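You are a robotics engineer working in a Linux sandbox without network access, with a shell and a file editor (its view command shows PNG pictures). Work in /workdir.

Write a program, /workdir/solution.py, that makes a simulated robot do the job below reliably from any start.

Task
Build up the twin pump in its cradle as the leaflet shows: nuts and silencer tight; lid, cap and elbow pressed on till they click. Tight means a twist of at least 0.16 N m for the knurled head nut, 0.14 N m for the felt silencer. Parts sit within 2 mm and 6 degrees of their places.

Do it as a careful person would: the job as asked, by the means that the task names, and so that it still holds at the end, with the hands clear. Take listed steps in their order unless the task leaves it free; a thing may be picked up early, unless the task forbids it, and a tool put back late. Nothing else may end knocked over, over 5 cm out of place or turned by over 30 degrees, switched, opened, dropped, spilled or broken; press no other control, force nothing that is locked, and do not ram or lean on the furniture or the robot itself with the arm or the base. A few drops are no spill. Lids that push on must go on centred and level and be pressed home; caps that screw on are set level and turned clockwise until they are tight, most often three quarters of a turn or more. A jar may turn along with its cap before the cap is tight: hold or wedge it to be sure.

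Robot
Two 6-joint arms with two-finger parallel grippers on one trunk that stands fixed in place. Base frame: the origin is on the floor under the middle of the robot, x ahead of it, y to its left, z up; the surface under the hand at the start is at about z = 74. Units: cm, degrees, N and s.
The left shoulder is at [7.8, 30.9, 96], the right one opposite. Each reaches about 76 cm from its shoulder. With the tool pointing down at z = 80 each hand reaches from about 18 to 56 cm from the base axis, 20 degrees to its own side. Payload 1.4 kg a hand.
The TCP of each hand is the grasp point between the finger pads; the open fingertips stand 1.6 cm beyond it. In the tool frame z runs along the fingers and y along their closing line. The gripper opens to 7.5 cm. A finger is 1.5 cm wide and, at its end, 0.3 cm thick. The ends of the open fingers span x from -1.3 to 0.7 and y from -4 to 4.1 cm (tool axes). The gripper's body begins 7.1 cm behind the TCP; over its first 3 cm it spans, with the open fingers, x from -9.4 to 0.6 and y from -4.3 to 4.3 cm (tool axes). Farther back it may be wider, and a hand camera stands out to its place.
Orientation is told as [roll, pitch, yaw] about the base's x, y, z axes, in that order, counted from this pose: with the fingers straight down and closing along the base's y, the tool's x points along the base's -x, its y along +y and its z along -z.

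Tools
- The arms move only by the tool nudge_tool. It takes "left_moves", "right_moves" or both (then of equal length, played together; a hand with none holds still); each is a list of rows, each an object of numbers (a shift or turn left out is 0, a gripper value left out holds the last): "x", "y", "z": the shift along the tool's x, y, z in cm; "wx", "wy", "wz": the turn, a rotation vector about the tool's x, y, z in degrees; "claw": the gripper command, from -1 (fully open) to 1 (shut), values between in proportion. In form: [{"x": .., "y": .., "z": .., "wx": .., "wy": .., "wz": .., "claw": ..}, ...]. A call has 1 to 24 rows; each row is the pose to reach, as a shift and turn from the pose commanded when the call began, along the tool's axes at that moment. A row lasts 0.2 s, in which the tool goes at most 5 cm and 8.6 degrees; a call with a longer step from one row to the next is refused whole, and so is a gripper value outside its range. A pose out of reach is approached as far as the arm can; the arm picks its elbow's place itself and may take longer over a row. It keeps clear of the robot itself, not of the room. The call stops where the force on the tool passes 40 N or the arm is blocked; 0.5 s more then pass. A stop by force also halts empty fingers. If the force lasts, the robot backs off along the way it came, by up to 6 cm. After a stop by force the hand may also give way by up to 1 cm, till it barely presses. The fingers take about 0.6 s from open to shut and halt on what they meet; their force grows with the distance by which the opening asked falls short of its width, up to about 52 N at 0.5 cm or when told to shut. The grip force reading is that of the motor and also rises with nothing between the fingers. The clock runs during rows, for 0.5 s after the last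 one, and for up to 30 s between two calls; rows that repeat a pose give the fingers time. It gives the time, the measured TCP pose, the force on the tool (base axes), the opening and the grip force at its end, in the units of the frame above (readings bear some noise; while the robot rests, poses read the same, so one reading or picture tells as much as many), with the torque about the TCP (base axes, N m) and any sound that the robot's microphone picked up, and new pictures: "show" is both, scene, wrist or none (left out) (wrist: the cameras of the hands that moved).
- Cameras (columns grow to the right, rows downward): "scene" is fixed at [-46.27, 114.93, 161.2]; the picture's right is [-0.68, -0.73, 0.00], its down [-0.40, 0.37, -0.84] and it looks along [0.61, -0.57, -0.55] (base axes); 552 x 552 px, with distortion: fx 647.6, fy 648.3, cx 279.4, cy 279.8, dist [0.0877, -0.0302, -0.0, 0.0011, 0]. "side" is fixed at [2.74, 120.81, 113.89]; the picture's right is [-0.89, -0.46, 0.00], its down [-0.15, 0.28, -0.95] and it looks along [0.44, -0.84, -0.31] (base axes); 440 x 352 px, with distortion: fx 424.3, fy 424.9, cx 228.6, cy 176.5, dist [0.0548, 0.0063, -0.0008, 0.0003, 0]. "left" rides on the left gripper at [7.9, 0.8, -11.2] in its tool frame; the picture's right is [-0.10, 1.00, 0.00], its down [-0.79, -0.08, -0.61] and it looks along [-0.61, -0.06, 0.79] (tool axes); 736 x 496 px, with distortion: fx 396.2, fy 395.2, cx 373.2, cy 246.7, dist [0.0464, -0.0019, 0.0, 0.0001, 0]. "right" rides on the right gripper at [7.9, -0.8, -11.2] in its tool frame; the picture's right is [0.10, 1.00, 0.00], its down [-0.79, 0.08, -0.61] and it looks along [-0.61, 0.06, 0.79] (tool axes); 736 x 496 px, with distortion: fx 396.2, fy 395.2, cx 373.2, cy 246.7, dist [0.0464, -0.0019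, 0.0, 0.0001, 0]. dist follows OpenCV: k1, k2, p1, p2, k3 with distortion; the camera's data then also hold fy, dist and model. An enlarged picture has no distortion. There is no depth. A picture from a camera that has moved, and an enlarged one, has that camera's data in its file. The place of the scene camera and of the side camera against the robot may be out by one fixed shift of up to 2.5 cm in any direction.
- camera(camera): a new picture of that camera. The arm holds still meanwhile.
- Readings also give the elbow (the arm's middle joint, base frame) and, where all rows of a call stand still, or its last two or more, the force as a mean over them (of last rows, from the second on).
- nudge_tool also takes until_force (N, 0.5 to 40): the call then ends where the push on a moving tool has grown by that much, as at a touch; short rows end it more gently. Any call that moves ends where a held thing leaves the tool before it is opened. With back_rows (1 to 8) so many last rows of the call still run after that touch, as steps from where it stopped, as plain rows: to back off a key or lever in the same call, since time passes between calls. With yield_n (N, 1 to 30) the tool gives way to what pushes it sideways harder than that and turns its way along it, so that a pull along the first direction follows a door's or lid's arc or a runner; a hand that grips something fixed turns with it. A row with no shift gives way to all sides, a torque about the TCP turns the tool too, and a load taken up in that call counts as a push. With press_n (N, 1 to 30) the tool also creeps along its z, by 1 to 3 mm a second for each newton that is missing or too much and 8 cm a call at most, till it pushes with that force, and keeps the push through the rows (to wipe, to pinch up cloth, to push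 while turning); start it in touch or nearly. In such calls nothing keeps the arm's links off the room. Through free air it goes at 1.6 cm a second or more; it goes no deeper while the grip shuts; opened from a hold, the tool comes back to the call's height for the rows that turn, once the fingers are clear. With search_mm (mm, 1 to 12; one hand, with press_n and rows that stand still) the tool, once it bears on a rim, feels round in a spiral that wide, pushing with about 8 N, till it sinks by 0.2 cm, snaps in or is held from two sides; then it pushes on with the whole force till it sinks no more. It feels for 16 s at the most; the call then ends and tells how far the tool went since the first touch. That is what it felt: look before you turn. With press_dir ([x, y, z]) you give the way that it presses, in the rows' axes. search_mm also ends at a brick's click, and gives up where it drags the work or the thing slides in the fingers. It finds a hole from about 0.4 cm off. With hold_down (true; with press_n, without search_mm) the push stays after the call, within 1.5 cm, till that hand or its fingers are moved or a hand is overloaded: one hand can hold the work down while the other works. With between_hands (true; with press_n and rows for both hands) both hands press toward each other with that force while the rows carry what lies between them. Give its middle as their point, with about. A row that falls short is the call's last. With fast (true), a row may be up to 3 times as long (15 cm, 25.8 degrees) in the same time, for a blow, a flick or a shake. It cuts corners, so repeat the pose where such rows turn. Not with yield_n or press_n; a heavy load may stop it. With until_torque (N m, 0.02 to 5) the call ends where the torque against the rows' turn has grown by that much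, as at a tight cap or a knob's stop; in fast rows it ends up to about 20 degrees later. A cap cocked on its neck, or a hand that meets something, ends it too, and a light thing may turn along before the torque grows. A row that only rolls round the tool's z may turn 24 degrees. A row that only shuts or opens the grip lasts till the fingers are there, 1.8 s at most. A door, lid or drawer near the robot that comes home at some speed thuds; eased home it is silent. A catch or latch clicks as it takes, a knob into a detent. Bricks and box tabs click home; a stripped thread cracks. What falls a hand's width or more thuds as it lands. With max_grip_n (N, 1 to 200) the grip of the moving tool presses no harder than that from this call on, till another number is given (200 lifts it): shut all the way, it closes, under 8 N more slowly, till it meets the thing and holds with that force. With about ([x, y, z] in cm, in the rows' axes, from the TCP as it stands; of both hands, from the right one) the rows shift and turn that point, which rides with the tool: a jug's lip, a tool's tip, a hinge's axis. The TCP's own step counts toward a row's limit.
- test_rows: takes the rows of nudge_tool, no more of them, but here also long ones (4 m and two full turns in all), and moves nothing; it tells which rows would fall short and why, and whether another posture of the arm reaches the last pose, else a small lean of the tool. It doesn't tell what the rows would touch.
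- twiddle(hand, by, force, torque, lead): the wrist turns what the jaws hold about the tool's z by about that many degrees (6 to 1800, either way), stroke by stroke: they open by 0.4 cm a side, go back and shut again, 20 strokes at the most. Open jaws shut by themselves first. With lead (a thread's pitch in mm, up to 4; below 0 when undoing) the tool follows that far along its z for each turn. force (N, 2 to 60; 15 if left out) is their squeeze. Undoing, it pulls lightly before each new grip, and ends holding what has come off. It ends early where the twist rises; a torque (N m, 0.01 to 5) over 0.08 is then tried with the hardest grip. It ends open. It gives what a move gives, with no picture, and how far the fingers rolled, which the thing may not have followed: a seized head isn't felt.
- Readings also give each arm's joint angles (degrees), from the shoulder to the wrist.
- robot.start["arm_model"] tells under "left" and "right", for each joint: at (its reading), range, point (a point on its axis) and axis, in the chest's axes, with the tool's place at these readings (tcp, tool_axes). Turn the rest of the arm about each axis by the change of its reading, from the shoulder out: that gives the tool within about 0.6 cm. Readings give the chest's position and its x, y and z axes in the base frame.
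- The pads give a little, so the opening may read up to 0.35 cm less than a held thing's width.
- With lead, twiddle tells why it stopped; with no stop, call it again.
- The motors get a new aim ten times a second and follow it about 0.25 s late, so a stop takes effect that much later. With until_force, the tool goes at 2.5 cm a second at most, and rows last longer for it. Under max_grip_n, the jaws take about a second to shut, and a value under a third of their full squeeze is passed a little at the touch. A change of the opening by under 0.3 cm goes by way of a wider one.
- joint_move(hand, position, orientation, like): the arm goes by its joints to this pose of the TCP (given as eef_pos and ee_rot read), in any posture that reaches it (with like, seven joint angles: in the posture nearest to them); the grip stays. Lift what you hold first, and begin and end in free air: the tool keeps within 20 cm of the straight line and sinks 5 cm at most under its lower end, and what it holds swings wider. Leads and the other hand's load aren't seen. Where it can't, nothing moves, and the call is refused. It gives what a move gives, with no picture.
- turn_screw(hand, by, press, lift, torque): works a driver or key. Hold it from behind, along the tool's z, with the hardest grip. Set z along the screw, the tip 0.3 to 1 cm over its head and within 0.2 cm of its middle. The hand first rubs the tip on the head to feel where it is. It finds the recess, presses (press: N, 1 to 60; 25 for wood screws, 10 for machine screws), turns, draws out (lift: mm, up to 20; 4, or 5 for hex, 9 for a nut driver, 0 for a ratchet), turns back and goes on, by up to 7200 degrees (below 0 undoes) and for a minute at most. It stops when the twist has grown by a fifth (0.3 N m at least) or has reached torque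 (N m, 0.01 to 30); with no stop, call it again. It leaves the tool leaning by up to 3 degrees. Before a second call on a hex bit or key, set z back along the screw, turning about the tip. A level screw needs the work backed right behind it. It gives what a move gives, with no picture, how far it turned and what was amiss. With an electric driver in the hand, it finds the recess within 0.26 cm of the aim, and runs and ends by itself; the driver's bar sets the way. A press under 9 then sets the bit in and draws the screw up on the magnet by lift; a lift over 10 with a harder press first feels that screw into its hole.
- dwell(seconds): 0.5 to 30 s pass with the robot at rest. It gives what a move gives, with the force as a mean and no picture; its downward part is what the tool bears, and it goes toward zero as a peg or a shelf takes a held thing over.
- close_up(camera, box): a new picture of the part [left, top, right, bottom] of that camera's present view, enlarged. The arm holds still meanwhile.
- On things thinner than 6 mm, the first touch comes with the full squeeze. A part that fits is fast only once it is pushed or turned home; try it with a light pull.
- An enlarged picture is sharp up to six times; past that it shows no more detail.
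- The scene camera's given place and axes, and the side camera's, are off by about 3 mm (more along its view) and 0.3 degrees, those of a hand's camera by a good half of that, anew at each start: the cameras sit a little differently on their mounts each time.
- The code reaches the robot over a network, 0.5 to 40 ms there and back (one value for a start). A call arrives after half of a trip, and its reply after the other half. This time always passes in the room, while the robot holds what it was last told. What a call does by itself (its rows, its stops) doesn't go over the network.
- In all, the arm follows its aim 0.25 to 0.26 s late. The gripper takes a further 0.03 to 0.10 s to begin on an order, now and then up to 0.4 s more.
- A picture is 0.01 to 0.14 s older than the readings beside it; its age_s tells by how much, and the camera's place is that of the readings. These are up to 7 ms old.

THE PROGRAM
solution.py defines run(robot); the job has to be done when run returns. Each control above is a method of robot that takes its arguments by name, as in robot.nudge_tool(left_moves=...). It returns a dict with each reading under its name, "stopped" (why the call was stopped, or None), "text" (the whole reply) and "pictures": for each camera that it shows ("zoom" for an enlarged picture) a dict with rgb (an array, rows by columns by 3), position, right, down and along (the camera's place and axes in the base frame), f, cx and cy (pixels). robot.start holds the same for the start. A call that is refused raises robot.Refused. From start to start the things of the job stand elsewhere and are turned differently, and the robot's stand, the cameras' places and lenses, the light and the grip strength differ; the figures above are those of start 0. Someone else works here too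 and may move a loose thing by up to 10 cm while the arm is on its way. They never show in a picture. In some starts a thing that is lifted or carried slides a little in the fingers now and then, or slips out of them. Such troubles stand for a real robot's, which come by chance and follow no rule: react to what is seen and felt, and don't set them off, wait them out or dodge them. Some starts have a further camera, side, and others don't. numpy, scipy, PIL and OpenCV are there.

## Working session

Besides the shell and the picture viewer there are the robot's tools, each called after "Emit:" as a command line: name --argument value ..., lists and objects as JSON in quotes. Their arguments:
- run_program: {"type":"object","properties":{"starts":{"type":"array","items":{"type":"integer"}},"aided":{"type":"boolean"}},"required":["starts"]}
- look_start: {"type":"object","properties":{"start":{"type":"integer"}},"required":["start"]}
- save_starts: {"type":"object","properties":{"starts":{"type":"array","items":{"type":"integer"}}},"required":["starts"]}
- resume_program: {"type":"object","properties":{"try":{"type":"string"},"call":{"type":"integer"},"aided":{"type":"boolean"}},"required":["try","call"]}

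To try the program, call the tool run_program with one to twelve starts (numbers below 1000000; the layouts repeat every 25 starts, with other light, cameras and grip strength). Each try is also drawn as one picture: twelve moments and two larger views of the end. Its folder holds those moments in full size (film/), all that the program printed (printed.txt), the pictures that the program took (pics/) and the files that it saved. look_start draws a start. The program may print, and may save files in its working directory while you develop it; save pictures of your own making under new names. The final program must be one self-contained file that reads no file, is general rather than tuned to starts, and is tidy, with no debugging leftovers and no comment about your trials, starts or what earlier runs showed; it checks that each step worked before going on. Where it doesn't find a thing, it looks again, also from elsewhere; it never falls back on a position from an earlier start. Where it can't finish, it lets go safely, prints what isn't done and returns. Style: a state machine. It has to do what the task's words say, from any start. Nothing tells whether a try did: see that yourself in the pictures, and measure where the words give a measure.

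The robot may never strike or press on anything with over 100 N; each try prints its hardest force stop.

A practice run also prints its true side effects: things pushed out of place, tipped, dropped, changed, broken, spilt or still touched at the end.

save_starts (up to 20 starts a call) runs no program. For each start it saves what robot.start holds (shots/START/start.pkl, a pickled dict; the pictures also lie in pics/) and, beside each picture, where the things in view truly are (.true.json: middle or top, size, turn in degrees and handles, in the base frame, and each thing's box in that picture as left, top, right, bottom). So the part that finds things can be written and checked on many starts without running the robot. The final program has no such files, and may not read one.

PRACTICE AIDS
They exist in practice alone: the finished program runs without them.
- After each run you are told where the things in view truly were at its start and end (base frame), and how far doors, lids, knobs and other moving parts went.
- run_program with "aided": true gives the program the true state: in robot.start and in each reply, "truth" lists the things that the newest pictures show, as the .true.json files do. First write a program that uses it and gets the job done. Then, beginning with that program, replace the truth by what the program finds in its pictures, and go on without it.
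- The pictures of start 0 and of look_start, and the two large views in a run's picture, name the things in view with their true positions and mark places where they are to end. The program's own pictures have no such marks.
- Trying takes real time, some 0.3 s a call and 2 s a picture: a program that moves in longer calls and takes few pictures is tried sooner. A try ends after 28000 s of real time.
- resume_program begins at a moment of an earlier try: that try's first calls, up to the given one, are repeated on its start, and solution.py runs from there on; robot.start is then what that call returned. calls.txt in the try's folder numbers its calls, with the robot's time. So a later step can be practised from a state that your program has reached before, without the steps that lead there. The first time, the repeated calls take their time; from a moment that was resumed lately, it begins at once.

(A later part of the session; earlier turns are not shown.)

```bash
cd /workdir && cat src/d_arm.py src/e_route.py
```

```text
# ---------------------------------------------------------------- the arms

class Chain:
    """The links of one arm. All methods take any number of postures at once."""

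    UPPER, FORE, BEND, WRIST, HAND, ASIDE = 26.4, 25.23, 13.77, 7.39, 16.64, 4.39
    LOW = np.array([-148.0, -88.0, BEND + 4, -88.0, 2.0, -118.0])
    HIGH = np.array([173.0, 118.0, 175.0, 88.0, 178.0, 118.0])

    def __init__(self, side):
        self.sign = 1.0 if side == "right" else -1.0
        self.foot = np.array([6.0, -30.0 * self.sign, 96.0])

    def forward(self, joints):
        """The places and the axes of the joints, and the tool's pose."""
        swing, lift, elbow, nod, sway, roll = np.radians(np.moveaxis(np.asarray(joints, float), -1, 0))[..., None]
        out = np.cos(swing) * [1, 0, 0] + np.sin(swing) * [0, self.sign, 0]
        across = np.cross(UP, out)

        def lean(angle):
            return np.sin(angle) * out + np.cos(angle) * UP
        pitch = lift + elbow + nod
        shoulder = self.foot + 2 * out
        middle = shoulder + self.UPPER * lean(lift)
        wrist = middle + self.FORE * lean(lift + elbow - np.radians(self.BEND))
        knuckle = wrist + self.WRIST * lean(pitch)
        z = lean(pitch) * np.sin(sway) + across * self.sign * np.cos(sway)
        flat = lean(pitch + np.pi / 2)
        x = flat * np.cos(roll) + np.cross(z, flat) * self.sign * np.sin(roll)
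        tool = np.zeros(z.shape[:-1] + (4, 4))
        tool[..., :3, :] = np.stack([x, np.cross(z, x), z, knuckle + self.HAND * z + self.ASIDE * x], -1)
        tool[..., 3, 3] = 1
        places = np.stack([shoulder - 2 * out, shoulder, middle, wrist, knuckle, knuckle], -2)
        axes = np.stack([self.sign * np.cross(out, across), across, across, across, self.sign * flat, self.sign * z], -2)
        return places, axes, tool

    def tool(self, joints):
        return self.forward(joints)[2]

    def solve(self, tool):
        """The joint angles for a pose of the tool; out of reach, the elbow is straight."""
        x, z = tool[..., :3, 0], tool[..., :3, 2]
        knuckle = tool[..., :3, 3] - self.HAND * z - self.ASIDE * x - self.foot
        out = unit(knuckle * [1, 1, 0])
        pitch = np.arctan2((z * out).sum(-1), z[..., 2]) % (2 * np.pi)
        sway = np.arcsin(np.clip((z * np.cross(UP, out)).sum(-1), -1, 1))
        far = (knuckle * out).sum(-1) - 2 - self.WRIST * np.sin(pitch)
        high = knuckle[..., 2] - self.WRIST * np.cos(pitch)
        fold = (far ** 2 + high ** 2 - self.UPPER ** 2 - self.FORE ** 2) / (2 * self.UPPER * self.FORE)
        fold = np.arccos(np.clip(fold, -1, 1))
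        lift = np.arctan2(far, high) - np.arctan2(self.FORE * np.sin(fold), self.UPPER + self.FORE * np.cos(fold))
        elbow = fold + np.radians(self.BEND)
        flat = out * np.cos(pitch)[..., None] - UP * np.sin(pitch)[..., None]
        roll = np.arctan2((x * np.cross(z, flat)).sum(-1), (x * flat).sum(-1))
        return np.degrees(np.stack([self.sign * np.arctan2(out[..., 1], out[..., 0]), lift, elbow, pitch - lift - elbow,
                                    np.pi / 2 - self.sign * sway, self.sign * roll], -1))

    def slack(self, joints):
        """Degrees left to the nearest joint limit."""
        return np.minimum(joints - self.LOW, self.HIGH - joints).min(-1)

    def rates(self, joints, point):
        """How a point that rides with the tool shifts and turns for each joint's degree, in base axes."""
        places, axes, _ = self.forward(joints)
        return np.r_[np.radians(np.cross(axes, point - places)).T, axes.T]

    def torques(self, joints):
        """The torque of the arm's weight on each joint, in N m."""
        places, axes, tool = self.forward(joints)
        hand = tool[..., :3, :] @ [-2, 0, -12, 1]
        masses = ((places[..., 1:3, :].mean(-2), 1.0, 2), (places[..., 2:4, :].mean(-2), 1.0, 3),
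                  (places[..., 4, :], 0.6, 4), (hand, 0.7, 6))
        return sum((np.cross(where[..., None, :] - places, -0.098 * mass * UP) * axes).sum(-1) * (np.arange(6) < count)
                   for where, mass, count in masses)


class Gauge:
    """Kalman filter of how the true arms differ from their readings, and of where the pump stands.

    Per arm it holds the joints' zero errors and their give under load, a step of the arm's foot,
    a step of the tool, and a further step of the tool that holds only near the present posture.
    """

    ZERO, GIVE, FOOT, TOOL, LOCAL = (slice(6 * k, 6 * k + 6) for k in range(5))
    PUMP = slice(60, 66)
    LOCAL_DOUBT = np.array([0.06, 0.06, 0.06, 0.2, 0.2, 0.2])

    def __init__(self):
        doubt = np.r_[[2.6] * 6, 0.01, 0.12, 0.25, 0.5, 0.5, 0.4, 0.15, 0.15, 0.15, 0.3, 0.6, 0.2,
                      0.08, 0.08, 0.12, 0.25, 0.25, 0.25, self.LOCAL_DOUBT]
        state = np.zeros(30)
        state[self.GIVE] = 0.0, 0.03, 0.1, 0.6, 1.0, 0.4
        self.state = np.r_[state, state, np.zeros(6)]
        self.doubt = np.diag(np.r_[doubt, doubt, np.full(6, 1e-3)] ** 2)
        self.pump_origin = None

    @property
    def pump(self):
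        return self.pump_origin @ step(self.state[self.PUMP])

    def place_pump(self, where):
        self.pump_origin = where
        self.state[self.PUMP] = 0
        self.doubt[self.PUMP, :] = self.doubt[:, self.PUMP] = 0
        self.doubt[self.PUMP, self.PUMP] = spread([2, 2, 0.06], [0.1, 0.1, 4])

    def learn(self, rows, total, offset, left):
        """Takes in a result `offset` with covariance `left`, where `total` was its covariance beforehand."""
        gain = self.doubt @ rows.T @ np.linalg.inv(total)
        self.state += gain @ offset
        self.doubt -= gain @ (total - left) @ gain.T
        self.doubt = (self.doubt + self.doubt.T) / 2

    def fade(self, first, keep):
        """Lets the local step of the arm whose states begin at `first` fade after a move."""
        local = np.arange(first + self.LOCAL.start, first + self.LOCAL.stop)
        self.state[local] *= keep
        self.doubt[local, :] *= keep
        self.doubt[:, local] *= keep
        self.doubt[local, local] += (1 - keep ** 2) * self.LOCAL_DOUBT ** 2


class Arm:
    """One arm: its readings, its true pose, and moves that allow for the friction in its joints."""

    OPEN = 7.5
    TIPS = np.array([0.0, 0.0, 1.5])
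    FRICTION = np.array([0.22, 0.72, 0.52, 0.5, 0.5, 0.38])
    PLAY = np.array([0.15, 0.03, 0.0, 0.0, 0.08, 0.03])
    JERK = np.array([0.08, 0.14, 0.14, 0.14, 0.08, 0.12])
    STIFFNESS = np.radians([80, 80, 80, 40, 10, 10])
    SUBSETS = np.array(list(itertools.product((0.0, 1.0), repeat=6)))

    def __init__(self, robot, side, gauge):
        self.robot, self.side, self.gauge = robot, side, gauge
        self.chain = Chain(side)
        self.first = 0 if side == "left" else 30
        self.mount = camera_mount(side)
        self.friction, self.sag = self.FRICTION.copy(), np.zeros(6)
        self.joints, self.clicks = None, 0
        self.take(robot.start)
        self.aim, self.astray = self.joints.copy(), True
        # The joints' errors are known to all but cancel at the fingertips.
        posture = np.array([0.0, 26.0, 94.0, 60.0, 90.0, 0.0])
        rows = self.sensitivity(posture)[:3]
        miss = step_of(inverse(self.true(posture)) @ shifted(self.chain.tool(posture), -0.4 * UP))[:3]
        total, noise = rows @ gauge.doubt @ rows.T, 0.3 ** 2 * np.eye(3)
        share = total @ np.linalg.inv(total + noise)
        gauge.learn(rows, total, share @ miss, share @ noise)

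    # -- readings and true poses

    def take(self, reply):
        turned = Rotation.from_euler("xyz", reply[self.side + "_ee_rot"], degrees=True).as_matrix()
        joints = self.chain.solve(pose(reply[self.side + "_eef_pos"], turned @ DOWNWARD))
        if self.joints is not None:
            self.gauge.fade(self.first, 0.98 * np.exp(-norm(joints - self.joints) / 25))
        self.joints = joints
        self.width = float(reply[self.side + "_width"])
        self.force = np.array(reply[self.side + "_wrist_force"], float)
        self.reply = reply
        heard = reply.get("text", "").partition("heard:")[2]
        self.clicks += "snap" in heard or "click" in heard

    def errors(self, part):
        return self.gauge.state[self.first:self.first + 30][part]

    def foot_step(self):
        foot = pose(self.chain.foot)
        return foot @ step(self.errors(Gauge.FOOT)) @ inverse(foot)

    def bend(self, joints):
        return self.errors(Gauge.ZERO) + self.errors(Gauge.GIVE) * self.chain.torques(joints)

    def true(self, joints):
        """The tool's true pose at these readings."""
        return self.foot_step() @ self.chain.tool(joints + self.bend(joints)) @ step(
            self.errors(Gauge.TOOL) + self.errors(Gauge.LOCAL))

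    def joints_for(self, tool):
        """The readings at which the tool truly has this pose."""
        links = self.chain.solve(inverse(self.foot_step()) @ tool @ inverse(
            step(self.errors(Gauge.TOOL) + self.errors(Gauge.LOCAL))))
        return links - self.bend(links - self.errors(Gauge.ZERO))

    def slack(self, joints):
        return np.minimum(self.chain.slack(joints), (joints + self.bend(joints))[..., 2] - Chain.LOW[2])

    @property
    def links(self):
        """The readings less the play in the gears."""
        return self.joints - self.PLAY * np.clip((self.aim - self.joints) / 0.3, -1, 1)

    @property
    def tool(self):
        return self.true(self.links)

    @property
    def camera(self):
        return self.tool @ self.mount

    def sensitivity(self, joints):
        """How the tool's true pose, as a step in its own frame, changes with the gauge's states."""
        tool = self.true(joints)
        rates = np.kron(np.eye(2), tool[:3, :3].T) @ self.chain.rates(joints + self.bend(joints), tool[:3, 3])
        rows = np.zeros((6, len(self.gauge.state)))
        rows[:, self.first:self.first + 30] = np.c_[
            rates, rates * self.chain.torques(joints), adjoint(inverse(tool) @ pose(self.chain.foot)), np.eye(6), np.eye(6)]
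        return rows

    # -- moves

    def claw(self, width):
        return float(np.clip(1 - 2 * width / self.OPEN, -1, 1))

    def send(self, aims, width=None, **options):
        """Plays these joint aims as rows of one call."""
        back = inverse(self.chain.tool(self.aim))
        rows = [dict(zip(("x", "y", "z", "wx", "wy", "wz"), map(float, step_of(back @ tool))))
                for tool in self.chain.tool(np.array(aims))]
        if width is not None:
            rows = [dict(row, claw=self.claw(width)) for row in rows]
        self.take(self.robot.nudge_tool(**{self.side + "_moves": rows}, **options))
        self.aim = np.array(aims[-1])
        if self.reply["stopped"]:
            self.aim = self.joints.copy()
        elif np.abs(self.aim - self.joints).max() > 14:
            self.aim, self.astray = self.joints.copy(), True
        return self.reply

    def leads(self, way):
        """How far the aims must run ahead for the joints to move this way against their friction."""
        return np.where(way == 0, self.aim - self.joints, self.sag + way * self.friction)

    def learn_leads(self, way):
        """Takes note of how far the joints lag after they have moved this way in free air."""
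        miss = self.aim - self.joints - self.leads(way)
        usual = miss.clip(-0.4, 0.4)
        self.sag += 0.15 * usual + 0.7 * (miss - usual)
        self.friction = np.clip(self.friction + 0.06 * usual * way, 0.5 * self.FRICTION, 1.6 * self.FRICTION)

    def strain(self, force, point, joints):
        """How far the aims must lie beyond the joints for a point of the tool to push with this force."""
        rates = self.chain.rates(joints, carry(self.chain.tool(joints), point))
        return np.degrees(rates[:3].T @ force) / 100 / self.STIFFNESS

    def follow(self, path, pace=4.0, width=None, push=None, **options):
        """Moves through these readings, gently at both ends, at `pace` cm a row at most. False if stopped.

        With `push`, the fingertips bear down with so many newtons all along.
        """
        path = np.r_[[self.joints], path]
        tools = self.chain.tool(path)
        shifts = np.linalg.norm(np.diff(tools[:, :3, 3], axis=0), axis=1)
        turns = Rotation.from_matrix(tools[:-1, :3, :3].transpose(0, 2, 1) @ tools[1:, :3, :3]).magnitude()
        run = np.r_[0, np.cumsum(np.maximum(shifts / pace, np.degrees(turns) / min(1.7 * pace + 1, 7.5)) + 1e-6)]
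        count = int(np.ceil(run[-1] + 1.0))
        speeds = np.minimum(np.minimum(np.arange(count), np.arange(count)[::-1]) + 0.5, 1.0)
        marks = np.r_[0, np.cumsum(speeds)] * run[-1] / speeds.sum()
        stations = np.stack([np.interp(marks, run, column) for column in path.T], 1)
        aims, turning, change = [], stations[0], np.zeros(6)
        idle = self.aim - self.joints if push is None else self.sag
        for station in stations[1:]:
            moved = np.abs(station - turning) > 0.08
            change = np.where(moved, np.where((station - turning) * change > 0, change, 0) + station - turning, change)
            turning = np.where(moved, station, turning)
            aims.append(station + np.where(change == 0, idle, self.leads(np.sign(change)))
                        + self.strain(-(push or 0) * UP, self.TIPS, station))
        aims = self.short_rows(aims)
        for first in range(0, len(aims), 24):
            if self.send(aims[first:first + 24], width, **options)["stopped"]:
                return False
        if push is None and run[-1] > 3:
            self.learn_leads(np.sign(change) * (np.abs(change) > 1))
        return True

    def short_rows(self, aims):
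        """Splits rows that would be refused as too long."""
        rows, last = [], self.aim
        for aim in aims:
            move = step_of(inverse(self.chain.tool(last)) @ self.chain.tool(aim))
            count = int(max(norm(move[:3]) / 4.7, norm(move[3:]) / 8.2)) + 1
            rows += [last + (aim - last) * k / count for k in range(1, count + 1)]
            last = aim
        return rows

    def line(self, start, goal):
        """The readings along a straight move of the tool."""
        shift, turned = goal[:3, 3] - start[:3, 3], turn_of(goal[:3, :3] @ start[:3, :3].T)
        count = int(max(norm(shift) / 0.6, norm(turned) / 3)) + 1
        return self.joints_for(np.array([pose(start[:3, 3] + shift * k / count, turn(turned * k / count) @ start[:3, :3])
                                         for k in range(1, count + 1)]))

    def glide(self, goal, pace=1.5, **options):
        """Moves the tool straight to a true pose."""
        return self.follow(self.line(self.tool, goal), pace, **options)

    def miss(self, goal, point):
        """What is left to go, in base axes, at a point of the tool."""
        tool = self.tool
        return np.r_[carry(goal, point) - carry(tool, point), turn_of(goal[:3, :3] @ tool[:3, :3].T)]

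    def rates(self, point):
        return self.chain.rates(self.joints, carry(self.chain.tool(self.joints), point))

    def best_change(self, miss, point, scales):
        """The change of the joints that best removes the miss, sparing joints whose jerks would do more harm."""
        rates = self.rates(point) / scales[:, None]
        used = rates * self.SUBSETS[:, None, :]
        changes = np.linalg.solve(used.transpose(0, 2, 1) @ used + 0.02 * np.eye(6),
                                  (used.transpose(0, 2, 1) @ (miss / scales))[..., None])[..., 0]
        costs = ((changes @ rates.T - miss / scales) ** 2).sum(1) + self.SUBSETS @ ((self.JERK * rates) ** 2).sum(0)
        return changes[np.argmin(costs[1:]) + 1]

    def creep(self, goal, point, scales):
        """One small move toward a true pose, in free air."""
        change = self.best_change(self.miss(goal, point), point, scales)
        before, way = self.joints, np.sign(change)
        aim = self.links + change + self.leads(way) + self.PLAY * way
        aim = np.where(way * (aim - self.aim) < np.abs(change) * 0.6, self.aim + 0.6 * change, aim)
        self.send(self.short_rows([np.where(way == 0, self.aim, aim)]))
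        self.learn_leads(way * (way * (self.joints - before) > 0.25))

    def settle(self, goal, point=(0, 0, 0), across=0.06, along=0.12, angle=1.0, tries=8):
        """Brings a point of the tool to its place in free air, within these bounds. True if it got there."""
        scales = np.array([across, across, along, angle, angle, 0.7 * angle])
        for attempt in range(tries + 1):
            miss = self.miss(goal, point) / scales
            if max(norm(miss[:2]), abs(miss[2]), norm(miss[3:])) < 1 + 0.08 * attempt:
                return True
            if attempt < tries:
                self.creep(goal, point, scales)
        return False

    def bear(self, force, point):
        """Makes a point of the tool push with this force, in base axes, from where it is."""
        aim = self.joints + self.sag + self.strain(force, point, self.joints)
        self.send(self.short_rows([(self.aim + aim) / 2, aim]))

    def relax(self):
        self.bear(np.zeros(3), self.TIPS)

    def grip(self, width, rows=1, **options):
        return self.send([self.aim] * rows, width, **options)

    def regain(self):
        """Makes the aim known again after the robot has moved it by itself. Needs free air."""
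        aim = self.chain.tool(self.aim)
        angles = Rotation.from_matrix(aim[:3, :3] @ DOWNWARD).as_euler("xyz", degrees=True)
        self.take(self.robot.joint_move(hand=self.side, position=aim[:3, 3].tolist(), orientation=angles.tolist(),
                                        like=list(self.reply[self.side + "_joint angles"])))
        self.astray, self.sag = False, np.zeros(6)

    # -- pictures

    def picture(self):
        return View(self.robot.camera(camera=self.side)["pictures"][self.side])

    def close_up(self, lens, points, sharpness=55.0):
        """An enlarged picture of these points of the camera's frame, with at most so many pixels to the cm."""
        pixels = lens.project(points).clip(0, lens.size - 1)
        least = lens.focal[0] / (sharpness * points[:, 2].mean())
        size = np.clip(max((np.ptp(pixels, axis=0) / lens.size).max() * 1.1, least), 0.17, 1) * lens.size
        corner = np.clip((pixels.min(0) + pixels.max(0) - size) / 2, 0, lens.size - size)
        box = [int(value) for value in np.r_[corner, corner + size]]
        return View(self.robot.close_up(camera=self.side, box=box)["pictures"]["zoom"])


# ---------------------------------------------------------------- room to move

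class Space:
    """The room that an arm has among obstacles, with a given opening and load."""

    ROOMY, HIGH = 1.7, 7.8

    def __init__(self, arm, obstacles, width, load=None):
        self.arm, self.obstacles = arm, obstacles
        self.centres, self.radii = hand_balls(arm.side, width)
        self.low = self.centres[:, 2] > -0.5
        if load is not None:
            self.centres = np.r_[self.centres, load]
            self.radii = np.r_[self.radii, np.zeros(len(load))]
            self.low = np.r_[self.low, np.ones(len(load), bool)]

    def gaps(self, joints, enough=ROOMY, graze=0.0):
        """The narrowest gap at each posture. Fingertips and load may come `graze` nearer to the table."""
        return np.minimum(*self.room(joints, enough, graze))

    def room(self, joints, enough=ROOMY, graze=0.0):
        """For each posture, the gap to the obstacles and the height over the table."""
        tools = self.arm.true(joints)
        centres = self.centres @ tools[:, :3, :3].transpose(0, 2, 1) + tools[:, None, :3, 3]
        places, axes, _ = self.arm.chain.forward(joints)
        motor = -self.arm.chain.sign * axes[:, 4]
        links = [places[:, 2] + share * (places[:, 3] - places[:, 2]) for share in (0.3, 0.5, 0.7, 0.85, 1.0)]
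        links += [places[:, 3:5].mean(1), places[:, 4] + 3.5 * motor, places[:, 4] + 6.5 * motor]
        centres = np.concatenate([centres, np.stack(links, 1)], 1)
        radii = np.r_[self.radii, np.full(len(links), 4.6)]
        above = centres[..., 2] - radii - TABLE + graze * np.r_[self.low, np.zeros(len(links))]
        return self.obstacles.gaps(centres, radii, enough).min(1), above.min(1)

    def route(self, start, goal):
        """Readings along a clear way between two postures, or None."""
        ends = np.array([start, goal])
        end_gaps, end_heights = self.room(ends)
        end_places = self.arm.chain.tool(ends)[:, :3, 3]

        def leg(a, b):
            count = int(np.abs((b - a) * [1.0, 1.0, 0.8, 0.5, 0.4, 0.3]).max() / 1.2) + 1
            return a + np.outer(np.arange(1, count + 1) / count, b - a)

        def clear(joints):
            away = np.linalg.norm(self.arm.chain.tool(joints)[:, None, :3, 3] - end_places, axis=2)
            gaps, heights = self.room(joints)
            roomy = gaps >= np.minimum((end_gaps - 0.15 + 0.15 * away).min(1), self.ROOMY - 0.2)
            high = heights >= np.minimum((end_heights - 0.5 + 0.25 * away).min(1), self.HIGH)
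            return roomy & high & (self.arm.slack(joints) > min(self.arm.slack(ends).min() - 0.1, 0))

        if clear(leg(start, goal)).all():
            return leg(start, goal)
        random = np.random.default_rng(0)
        for count, wander in ((60, 1.0), (150, 1.6)):
            nodes = start + np.outer(random.uniform(-0.5, 1.5, count).clip(0, 1), goal - start)
            change = random.normal(size=(count, 6)) * [4, 0, 9, 6, 4, 8] * wander
            change[:, 1] = -random.uniform(2, 32 * wander, count)
            change[:, 3] -= change[:, 1] * random.uniform(0.3, 1, count) + change[:, 2]
            nodes = nodes + change
            raised = np.array([shifted(tool, UP * rise) for tool in self.arm.true(ends) for rise in (2, 4, 7, 11, 16)])
            nodes = np.r_[self.arm.joints_for(raised), nodes]
            nodes = nodes[self.arm.slack(nodes) > 3]
            nodes = np.r_[ends, nodes[clear(nodes)]]
            lengths = np.linalg.norm((nodes[:, None] - nodes) * [1.0, 1.0, 0.8, 0.5, 0.4, 0.3], axis=2) + 4
            lengths[0, 1] = lengths[1, 0] = np.inf
            checked = set()
            for _ in range(4 * count):
                total, before = dijkstra(np.where(np.isfinite(lengths), lengths, 0), indices=1, return_predecessors=True)
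                if not np.isfinite(total[0]):
                    break
                stops = [0]
                while stops[-1] != 1:
                    stops.append(before[stops[-1]])
                for a, b in zip(stops, stops[1:]):
                    if (a, b) not in checked and not clear(leg(nodes[a], nodes[b])).all():
                        lengths[a, b] = lengths[b, a] = np.inf
                        break
                    checked.add((a, b))
                else:
                    return np.concatenate([leg(nodes[a], nodes[b]) for a, b in zip(stops, stops[1:])])
        return None
```

```bash
cd /workdir && cat src/f_bench.py src/g_hand.py
```

```text
# ---------------------------------------------------------------- what stands on the table

def upright_poses(places, yaws, z):
    """Level poses at each of the places with each of the yaws."""
    poses = np.array([pose([0, 0, z], yaw=yaw) for yaw in yaws])[None].repeat(len(places), 0)
    poses[..., :2, 3] = np.asarray(places)[:, None, :2]
    return poses.reshape(-1, 4, 4)


class Bench:
    """What is known of the table: the pump with its fitted parts, the loose parts and the furniture."""

    NEAR_EDGE = 16.5
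    BARE_PUMP = pump_shape()
    TRUNK = Shape().prism(outline(24.5, 87, 0, (4.2, 0)), 79.3, 86.2)

    def __init__(self, gauge):
        self.gauge = gauge
        self.loose, self.fitted, self.fixtures = [], [], []
        self.leaflets = self.votes = None

    # -- the pump and the furniture

    def find_pump(self, view, camera):
        """Looks for the cradle anywhere on the table. Returns the fit of the pump, or None."""
        poses = inverse(camera) @ upright_poses(np.mgrid[25:70, -60:60].reshape(2, -1).T, [0], BED)
        match, shown = CRADLE_PAINT.match(view, poses)
        best = np.argmax(match * (shown > 0.6))
        fit = Fit(view, self.BARE_PUMP, poses[best], spread([1.5, 1.5, 1.0], [1.0, 1.0, 3.0])).run()
        return fit if match[best] > 0.55 and fit.score > 0.55 else None

    def place_pump(self, where):
        self.gauge.place_pump(pose([*where[:2, 3], BED], yaw=yaw_of(where)))
        places = np.mgrid[16:32:1.0, -48:49:1.5].reshape(2, -1).T + where[:2, 3]
        self.leaflets = upright_poses(places, range(-12, 13, 3), TABLE)
        self.votes = np.zeros(len(self.leaflets))

    def note_leaflet(self, view, camera, cover):
        """Adds up, for each place where the leaflet may stand, how well its rim fits this picture."""
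        hidden = self.mask(view, camera, Shape().add(cover, camera), 25.0)
        inward = unit(np.clip(LEAFLET_RIM, [0.6, -20, 2], [14.3, 20, 26]) - LEAFLET_RIM)
        poses = inverse(camera) @ self.leaflets
        for points, gain, loss in ((LEAFLET_RIM + 0.9 * inward, 1, 1), (LEAFLET_RIM - 1.1 * inward, -1, 0)):
            seen = points @ poses[:, :3, :3].transpose(0, 2, 1) + poses[:, None, :3, 3]
            pixels = view.project(seen)
            cells = pixels.clip(0, view.size - 1).astype(int)
            shown = view.holds(pixels) & (seen[..., 2] > 5) & ~hidden[cells[..., 1], cells[..., 0]]
            paper = view.colour("paper", pixels)
            self.votes += (shown * (gain * paper - loss * (1 - paper))).sum(1)

    def furniture(self):
        """The robot's trunk, the wall, the rails at the table's ends and the leaflet."""
        shape = Shape().add(self.TRUNK)
        if self.leaflets is None:
            return shape
        x, y = self.gauge.pump[:2, 3]
        shape.prism(outline(4, 300, 0, (x + 49, y)), TABLE, 200)
        for end in (y - 66, y + 67):
            shape.prism(outline(80, 6, 0, (x + 12, end)), TABLE, TABLE + 5)
            shape.prism(outline(10, 8, 0, (x + 45, end)), TABLE, 200)
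        likely = self.leaflets[self.votes >= self.votes.max() - 3]
        corners = LEAFLET.solids[0].corners
        return shape.solid(np.concatenate([carry(where, corners) for where in likely[::len(likely) // 40 + 1]]))

    def assembly(self, without=None):
        """The pump with the parts fitted so far, in its own frame."""
        shape = Shape().add(self.BARE_PUMP)
        for part in self.fitted:
            if part is not without:
                shape.add(part.kind.shape, part.pose)
        return shape

    def obstacles(self, without=None):
        shape = self.furniture()
        if self.leaflets is None:
            return shape.prism(outline(70, 200, 0, (55, 0)), TABLE, TABLE + 19)
        shape.add(self.assembly(without), self.gauge.pump, edges=False)
        for fixture, where in self.fixtures:
            shape.add(fixture, where, edges=False)
        for part in self.loose:
            if part is not without:
                shape.add(part.kind.shape, part.pose, edges=False)
        return shape

    def blinds(self):
        """What may hide loose parts."""
        return self.furniture().add(self.assembly(), self.gauge.pump, edges=False)

    def floor(self, spacing):
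        """A grid over the table top that is within reach, and which of its points are free of furniture."""
        x, y = self.gauge.pump[:2, 3]
        grid = np.stack(np.meshgrid(np.arange(self.NEAR_EDGE + 1, x + 42, spacing), np.arange(y - 60, y + 61, spacing),
                                    [TABLE], indexing="ij"), -1)[:, :, 0]
        reach = np.hypot(grid[..., 0] - 6, np.abs(grid[..., 1]) - 30)
        return grid, (reach < 79) & (np.abs(carry(inverse(self.gauge.pump), grid)[..., :2]) > [6.5, 11.3]).any(-1)

    # -- loose parts

    @staticmethod
    def mask(view, camera, blinds, depth=None):
        """The pixels at which something stands before the table."""
        columns, rows = np.meshgrid(*(np.arange(0, count, 4) + 1.5 for count in view.size))
        rays = view.rays(np.c_[columns.ravel(), rows.ravel()]) @ camera[:3, :3].T
        if depth is None:
            depth = ((camera[2, 3] - TABLE - 0.1) / np.maximum(-rays[:, 2], 0.2))[:, None]
        hidden = blinds.hides(camera[:3, 3], camera[:3, 3] + rays * depth, 0.12).reshape(columns.shape)
        return cv2.dilate(hidden.astype(np.uint8), np.ones((2, 2))).repeat(4, 0).repeat(4, 1) > 0

    @staticmethod
    def well_seen(lens, camera, points, far=55.0):
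        """Which of these points lie in the picture, near enough and steeply enough below the camera."""
        seen = carry(inverse(camera), points)
        distance = np.linalg.norm(seen, axis=-1)
        steep = camera[2, 3] - points[..., 2] > np.minimum(0.012 * distance, 0.55) * distance
        return (seen[..., 2] > 4) & lens.holds(lens.project(seen)) & (distance < far) & steep

    def candidates(self, view, camera, hidden, kind, rest):
        """Poses at which the colours of this kind show, the best first."""
        spacing = 0.3 if kind.radius < 3 else 0.45
        grid, free = self.floor(spacing)
        colour, probes, _ = kind.paint.groups[0]
        tops = grid + UP * (rest + probes[0, :, 2].mean())
        free &= self.well_seen(view, camera, tops)
        pixels = view.project(carry(inverse(camera), tops[free]))
        cells = pixels.astype(int)
        coloured = np.zeros(free.shape, np.uint8)
        coloured[free] = (view.colour(colour, pixels) > 0.5) & ~hidden[cells[:, 1], cells[:, 0]]
        away = cv2.distanceTransform(1 - coloured, cv2.DIST_L2, 3) * spacing
        hollow = kind in (SLEEVE, GASKET)
        poses = upright_poses(grid[free & (away < (2.6 if hollow else 0.5))], range(0, kind.period or 1, 15), TABLE + rest)
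        match, shown = kind.paint.match(view, inverse(camera) @ poses, hidden)
        match *= (shown > 0.65) * (0.9 + 0.1 * shown)
        order = np.argsort(-match)[:(match > 0.72).sum()]
        return poses[order]

    def scan(self, view, camera, cover, kinds):
        """Brings the list of loose parts up to date with a picture, looking for parts of these kinds."""
        hidden = self.mask(view, camera, self.blinds().add(cover, camera))
        eye, found, explained = camera[:3, 3], [], Shape()
        for part in self.loose:
            if part.kind not in kinds:
                explained.add(part.body(), part.pose, edges=False)
        for kind, rest in [(kind, rest) for kind in KINDS if kind in kinds for rest in kind.rests]:
            poses = self.candidates(view, camera, hidden, kind, rest)
            for _ in range(6):
                rays = poses[:, :3, 3] + UP * kind.height - eye
                poses = poses[~explained.hides(eye, eye + rays * (TABLE - eye[2]) / rays[:, 2:], 0.2)]
                if not len(poses):
                    break
                for part in self.identify(view, camera, cover, hidden, Part(kind, poses[0], rest)):
                    found.append(part)
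                    explained.add(part.body(), part.pose, edges=False)
                poses = poses[np.linalg.norm(poses[:, :2, 3] - poses[0, :2, 3], axis=1) > 0.6 * kind.radius + 0.6]
        for part in list(self.loose):
            if part not in found and self.should_show(view, camera, hidden, part):
                self.loose.remove(part)
        ranked = sorted(dict.fromkeys(found + self.loose), key=lambda part: -part.rank)
        self.loose = []
        for part in ranked:
            if all(norm((part.place - other.place)[:2]) > 0.55 * max(part.kind.radius, other.kind.radius) + 0.7
                   for other in self.loose):
                self.loose.append(part)

    def identify(self, view, camera, cover, hidden, part):
        """The part that truly lies near this supposed one, in a list; the list is empty if there is none."""
        kind, distance = part.kind, norm(part.place - camera[:3, 3])
        worth = 1 / (1 + (distance / 70) ** 2)
        for known in self.loose:
            turned = abs(wrap(yaw_of(known.pose) - yaw_of(part.pose), kind.period)) if kind.period else 0
            if known.kind is kind and norm(known.place - part.place) < 1.0 and turned < 15 and known.rank > 0.8 * worth:
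                return [known]
        doubt = spread([0.35, 0.35, 0.12], [0.5, 0.5, 8 if kind.period else 0.1])
        fit = Fit(view, kind.shape, inverse(camera) @ part.pose, doubt, cover).run(1, 400)
        match = kind.paint.match(view, fit.pose[None], hidden)[0][0]
        part.pose, part.rank = camera @ fit.pose, fit.score * match * worth
        return [part] if fit.score > 0.62 and match > 0.75 else []

    def should_show(self, view, camera, hidden, part):
        """Tells whether nothing keeps this part from showing in the picture, and yet its colours don't."""
        corners = carry(part.pose, part.kind.hull)
        others = Shape()
        for other in self.loose:
            if other is not part:
                others.add(other.kind.shape, other.pose, edges=False)
        if not self.well_seen(view, camera, corners, 45).all() or others.hides(camera[:3, 3], corners, 0.5).any():
            return False
        near = upright_poses(part.place[:2] + np.mgrid[-1:1.1:0.25, -1:1.1:0.25].reshape(2, -1).T,
                             [yaw_of(part.pose)], part.place[2])
        match, shown = part.kind.paint.match(view, inverse(camera) @ near, hidden)
        return shown.min() > 0.95 and match.max() < 0.6

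    def note_fixtures(self):
        """The pipe's holder and the gaskets' stands stay where these parts were first seen."""
        for part in self.loose:
            if part.fixture:
                self.fixtures = [(shape, where) for shape, where in self.fixtures if norm((where[:3, 3] - part.place)[:2]) > 4]
                self.fixtures.append((part.fixture, shifted(part.level, -part.rest * UP)))


# ---------------------------------------------------------------- looking and handling

class Trouble(Exception):
    """A step did not go as planned."""


def withdrawn(tools, straight, rise):
    """Tool poses lifted by `rise`: straight up for the first stretch, then also back along the fingers."""
    back = UP - tools[..., :3, 2]
    lifted = np.array(tools)
    lifted[..., :3, 3] += min(rise, straight) * UP + max(rise - straight, 0) * back / back[..., 2:]
    return lifted


class Hand(Arm):
    """An arm at work on the bench."""

    CLEAR = 8.5

    def __init__(self, robot, side, bench):
        super().__init__(robot, side, bench.gauge)
        self.bench, self.other = bench, None
        self.lens = View(robot.start["pictures"][side])
        self.part = self.grasp = self.hold = None
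        self.random = np.random.default_rng(0)

    # -- getting about

    def bulk(self):
        """The room that this arm takes up."""
        centres = np.r_[carry(self.tool, hand_balls(self.side, self.width)[0]), self.chain.forward(self.joints)[0][2:]]
        shape = Shape().solid((centres[:, None] + 4.5 * np.r_[np.eye(3), -np.eye(3)]).reshape(-1, 3))
        return shape.prism(circle(7, self.chain.foot[:2], 8), 86, 125)

    def obstacles(self, without=None):
        return self.bench.obstacles(without).add(self.other.bulk())

    def travel(self, joints, width=None):
        """Goes to a posture by a clear way."""
        load = carry(self.hold, self.part.kind.bulk) if self.part else None
        path = Space(self, self.obstacles(), max(self.width, width or 0), load).route(self.joints, joints)
        if path is None:
            raise Trouble("no clear way")
        if not self.follow(path, 3.0 if self.part else 4.0, width):
            raise Trouble("the arm was stopped on its way")
        if self.astray:
            self.regain()

    def slide(self, goal, pace=1.5, **options):
        if not self.glide(goal, pace, **options):
            raise Trouble("the hand met something")

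    def park(self):
        sign = self.chain.sign
        joints = self.joints_for(pose([22, -52 * sign, 102], leaning(-50 * sign, 5)))
        if np.abs(joints - self.joints).max() > 8:
            self.travel(joints)

    def rate(self, tools, width, obstacles, straight, rise, need=0.3):
        """The cost of working at each of these poses and of leaving it upward; infinite if that can't be done."""
        costs, space = np.zeros(len(tools)), Space(self, obstacles, width)
        heights = np.linspace(0, rise, int(rise / 2.2) + 2)
        postures = [self.joints_for(withdrawn(tools, straight, height)) for height in heights]
        slack = np.min([self.slack(joints) for joints in postures], 0)
        costs += np.where(slack > 2, 0.1 * np.maximum(12 - slack, 0) + 0.003 * np.abs(postures[0][:, 5]), np.inf)
        narrowest = np.full(len(tools), 1.2)
        for joints in postures:
            alive = np.flatnonzero(np.isfinite(costs) & (narrowest > need))
            if len(alive):
                narrowest[alive] = np.minimum(narrowest[alive], space.gaps(joints[alive], 1.2, graze=2.0))
        return np.where(narrowest > need, costs + 2 * (1.2 - narrowest), np.inf)

    def outlooks(self, count=200):
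        """Random postures high over the table."""
        draws = self.random.uniform([20, -80, 90, -10, -115], [62, 80, 112, 55, 115], (8 * count, 5))
        joints = self.joints_for(np.array([
            pose(self.chain.foot * [1, 1, 0] + far * level_dir(swing) + z * UP, leaning(swing, tilt) @ turn([0, 0, roll]))
            for far, swing, z, tilt, roll in draws]))
        joints = joints[self.slack(joints) > 6]
        gaps, heights = Space(self, self.obstacles(), self.OPEN).room(joints, 4.0)
        return joints[(gaps > 3.5) & (heights > 12)][:count]

    def sees(self, joints, points, blinds, far=52.0):
        """For each posture, how steeply the camera sees each point; 0 where it doesn't see it well."""
        cover, values = self.cover(), []
        for camera in self.true(joints) @ self.mount:
            seen = carry(inverse(camera), points)
            good = Bench.well_seen(self.lens, camera, points, far) & self.lens.holds(self.lens.project(seen), 35)
            good[good] = ~cover.hides(np.zeros(3), seen[good], 0.5) & ~blinds.hides(camera[:3, 3], points[good], 0.8)
            values.append(good * ((camera[2, 3] - points[:, 2]) / np.linalg.norm(seen, axis=1)) ** 2)
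        return np.array(values)

    # -- looking

    def cover(self, load=True):
        """What the hand puts before its camera, in the camera's frame."""
        shape = Shape().add(hand_cover(self.width), inverse(self.mount))
        return shape.add(self.part.kind.shape, inverse(self.mount) @ self.hold) if self.part and load else shape

    def zoom(self, points, sharpness=55.0):
        return self.close_up(self.lens, carry(inverse(self.camera), points), sharpness)

    def find_mount(self):
        """Finds how the camera sits on the hand, from the fingers at two openings."""
        doubt = adjoint(self.mount) @ spread(0.12, 0.25) @ adjoint(self.mount).T
        for width in (2.6, self.OPEN):
            self.grip(width, 3)
            fit = Fit(self.picture(), finger_shape(self.side, self.width), inverse(self.mount), doubt).run(2, 500)
            if fit.score > 0.4:
                self.mount, doubt = inverse(fit.pose), fit.left

    def sight(self, view, shape, where, own, cover, on_pump=False, keep=2, tries=800):
        """Fits a shape that should stand at `where`, give or take `own` and what the gauge leaves open."""
        rows = -adjoint(inverse(where) @ self.tool) @ self.sensitivity(self.links)
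        if on_pump:
            rows[:, Gauge.PUMP] = adjoint(inverse(where) @ self.gauge.pump)
        doubt = rows @ self.gauge.doubt @ rows.T + own
        return Fit(view, shape, inverse(self.camera) @ where, doubt, cover).run(keep, tries), rows

    def trust(self, fit, rows):
        self.gauge.learn(rows, fit.doubt, fit.offset, fit.left)

    def see_pump(self, view, extra=None, keep=2, tries=800):
        """Sets the gauge by the pump in this picture. True if the pump showed well enough."""
        cover = self.cover()
        if extra:
            cover.add(extra.kind.shape, inverse(self.camera) @ self.gauge.pump @ extra.pose)
        fit, rows = self.sight(view, self.bench.assembly(), self.gauge.pump, spread(0.01, 0.05), cover, True, keep, tries)
        if fit.score > 0.55 and fit.count > 90:
            self.trust(fit, rows)
            return True
        return False

    def see_part(self, part, doubt):
        """Measures a loose part anew from close by. True if it is there."""
        kind = part.kind
        view = self.zoom(carry(part.pose, kind.hull * [1 + 2 * doubt / kind.radius, 1 + 2 * doubt / kind.radius, 1]))
        cover = self.cover().add(self.bench.obstacles(part), inverse(self.camera))
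        own = spread([doubt, doubt, 0.04], [0.25, 0.25, 8 * doubt if kind.period else 0.1])
        fit, rows = self.sight(view, kind.shape, part.level, own, cover)
        if fit.score < 0.55 or kind.paint.match(view, fit.pose[None], self.bench.mask(
                view, self.camera, self.bench.blinds().add(self.cover(), self.camera)))[0][0] < 0.6:
            return False
        self.trust(fit, rows)
        part.pose, part.rank = self.camera @ fit.pose, fit.score
        return True

    @property
    def holds(self):
        return self.part is not None and abs(self.width - self.grasp.width + 0.15) < 0.45

    def feel_hold(self):
        if not self.holds:
            raise Trouble("the %s is not in the fingers" % self.part.kind.name)

    def see_hold(self, view):
        """Measures how the part lies in the fingers. Raises Trouble if it isn't there."""
        kind, cover = self.part.kind, self.cover(load=False)
        self.feel_hold()
        lever = adjoint(inverse(self.hold) @ pose([0, 0, 1.0]))
        best = None
        for shift, swing, tries in ((0.1, 1.5, 300), (0.5, 9.0, 1500)):
            doubt = lever @ spread([shift, 0.04, shift], [0.8, swing, 0.8]) @ lever.T
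            fit = Fit(view, kind.shape, inverse(self.mount) @ self.hold, doubt, cover).run(2, tries)
            best = fit if best is None or fit.score > best.score + 0.05 else best
            if best.score > 0.75:
                break
        if best.score < 0.45:
            raise Trouble("the %s doesn't show in the fingers" % kind.name)
        self.hold = self.mount @ best.pose

    # -- handling loose parts

    def pick(self, part, grasp):
        """From above a part that has just been measured, takes it and lifts it clear."""
        kind, nip = part.kind, (0, 0, 1.0)
        straight = 1.5 if part.rest else 0.5
        self.slide(withdrawn(grasp.tool(part.pose), straight, min(kind.height - kind.floor + 0.8, 4.0)), 2.0)
        if not self.see_part(part, 0.2):
            raise Trouble("the %s is no longer there" % kind.name)
        goal = grasp.tool(part.pose)
        self.slide(withdrawn(goal, straight, 0.5), 1.0)
        self.settle(shifted(goal, 0.3 * UP), nip, 0.08, 0.2, 1.5, 4)
        self.settle(goal, nip, 0.1, 0.08, 1.5, 3)
        hold = inverse(self.tool) @ part.pose
        self.grip(grasp.width + 0.5)
        self.grip(0.0)
        if abs(self.width - grasp.width + 0.15) > 0.4:
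            self.grip(grasp.wide)
            self.leave(straight, self.CLEAR)
            raise Trouble("the fingers missed the %s" % kind.name)
        hold[1, :] = grasp.hold[1, :]
        self.part, self.grasp = part, grasp
        self.hold = pose(hold[:3, 3], Rotation.from_matrix(hold[:3, :3]).as_matrix())
        self.bench.loose.remove(part)
        self.leave(straight, self.CLEAR, 1.5)
        self.feel_hold()

    def leave(self, straight, rise, pace=2.0):
        """Lifts the hand clear."""
        tool = self.tool
        bend = withdrawn(tool, straight, straight)
        path = np.r_[self.line(tool, bend), self.line(bend, withdrawn(tool, straight, rise))]
        self.follow(path[:max(np.argmax(np.r_[self.slack(path), -1] < 0), 1)], pace)

    def let_go(self, straight, rise):
        """Opens the fingers, gently at first, and lifts them off the part."""
        grasp, self.part = self.grasp, None
        self.grip(grasp.loose, 2)
        self.leave(straight, rise, 1.2)

    def put(self, where):
        """Sets the held part down on the table."""
        part, kind = self.part, self.part.kind
        self.travel(self.joints_for(withdrawn(where @ inverse(self.hold), 1.5, self.CLEAR)))
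        self.slide(withdrawn(where @ inverse(self.hold), 1.5, 1.5), 2.0)
        self.see_hold(self.zoom(carry(self.tool @ self.hold, kind.hull)))
        goal = where @ inverse(self.hold)
        self.settle(shifted(goal, 0.6 * UP), self.hold[:3, 3], 0.3, 0.2, 0.8, 4)
        self.touch_down(goal)
        part.pose, part.rest = self.tool @ self.hold, 0.0
        part.pose = part.level
        self.bench.loose.append(part)
        self.grip(self.grasp.loose, 2)
        self.grip(self.grasp.wide)
        self.part = None
        self.leave(1.5, self.CLEAR)

    def sink(self, depth, owed):
        """Aims the tool lower by `depth`, and makes up what is `owed` sideways and in turn. Returns how far it sank.

        What the move leaves open is written back to `owed`.
        """
        before, point = self.tool, self.hold[:3, 3] if self.part else (0, 0, 1.5)
        owed[2] = -depth
        change = self.best_change(owed, point, np.array([0.05, 0.05, 0.08, 0.8, 0.8, 0.6]))
        owed -= self.rates(point) @ change
        way, lag = np.sign(change), self.aim - self.joints
        self.send(self.short_rows([self.aim + change + np.where(way * lag < 0.15, self.leads(way) - lag, 0)]))
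        return (carry(before, point) - carry(self.tool, point))[2]

    def touch_down(self, goal):
        """Lowers the tool in short steps till it rests on something near this pose."""
        short, owed = 0.0, np.zeros(6)
        for _ in range(12):
            height = (self.tool - goal)[2, 3]
            depth = np.clip(0.6 * height, 0.15, 0.4)
            short = max(short + depth - self.sink(depth, owed) - 0.03, 0)
            if short > 0.2 and height < 0.6 or short > 0.6 or height < -0.7:
                return

    # -- fitting

    def line_up(self, seat, height):
        """Brings the held part exactly over its seat, by pictures of both."""
        kind = self.part.kind
        for _ in range(4):
            spot = self.gauge.pump @ seat
            self.settle(shifted(spot, height * UP) @ inverse(self.hold), self.hold[:3, 3], 0.05, 0.15, 0.8, 6)
            before = inverse(self.gauge.pump) @ self.tool @ self.hold
            view = self.zoom(np.r_[carry(self.tool @ self.hold, kind.hull), carry(spot, kind.hull)], 42.0)
            self.see_hold(view)
            if not self.see_pump(view):
                self.see_pump(self.picture())
            after = inverse(self.gauge.pump) @ self.tool @ self.hold
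            if np.linalg.norm(carry(after, kind.bulk[[0, -1]]) - carry(before, kind.bulk[[0, -1]]), axis=1).max() < 0.2:
                break
        self.settle(shifted(self.gauge.pump @ seat, height * UP) @ inverse(self.hold), self.hold[:3, 3], 0.05, 0.2, 0.8, 5)

    def over(self, seat):
        """How high the held part is over its seat."""
        return (self.tool @ self.hold - self.gauge.pump @ seat)[2, 3]

    def enter(self, seat, depth, limit):
        """Lowers the held part till it is `depth` over its seat, clicks, or withstands a push of `limit` newtons."""
        clicks, short, force, owed = self.clicks, 0.0, 0.0, np.zeros(6)
        while self.over(seat) > depth and force < limit and self.clicks == clicks:
            height = self.over(seat)
            if short < 0.35:
                down = min(0.25 if height > self.part.kind.lead - 0.4 else 0.6, max(height - max(depth, 0), 0) + 0.2)
                if height > self.part.kind.lead + 0.05:
                    owed = self.miss(self.gauge.pump @ seat @ inverse(self.hold), self.hold[:3, 3])
                short = max(short + down - self.sink(down, owed) - 0.05, 0)
            else:
                force = max(force + 2.0, 5.0)
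                self.bear(-force * UP, self.hold[:3, 3])
                if height - self.over(seat) > 0.3 and self.over(seat) > 0.6:
                    self.relax()
                    short = force = 0.0
            self.feel_hold()
        self.relax()

    def twiddle(self, degrees, lead, torque):
        self.take(self.robot.twiddle(hand=self.side, by=degrees, force=25, torque=torque, lead=lead))
        self.aim, self.astray = self.joints.copy(), True
```

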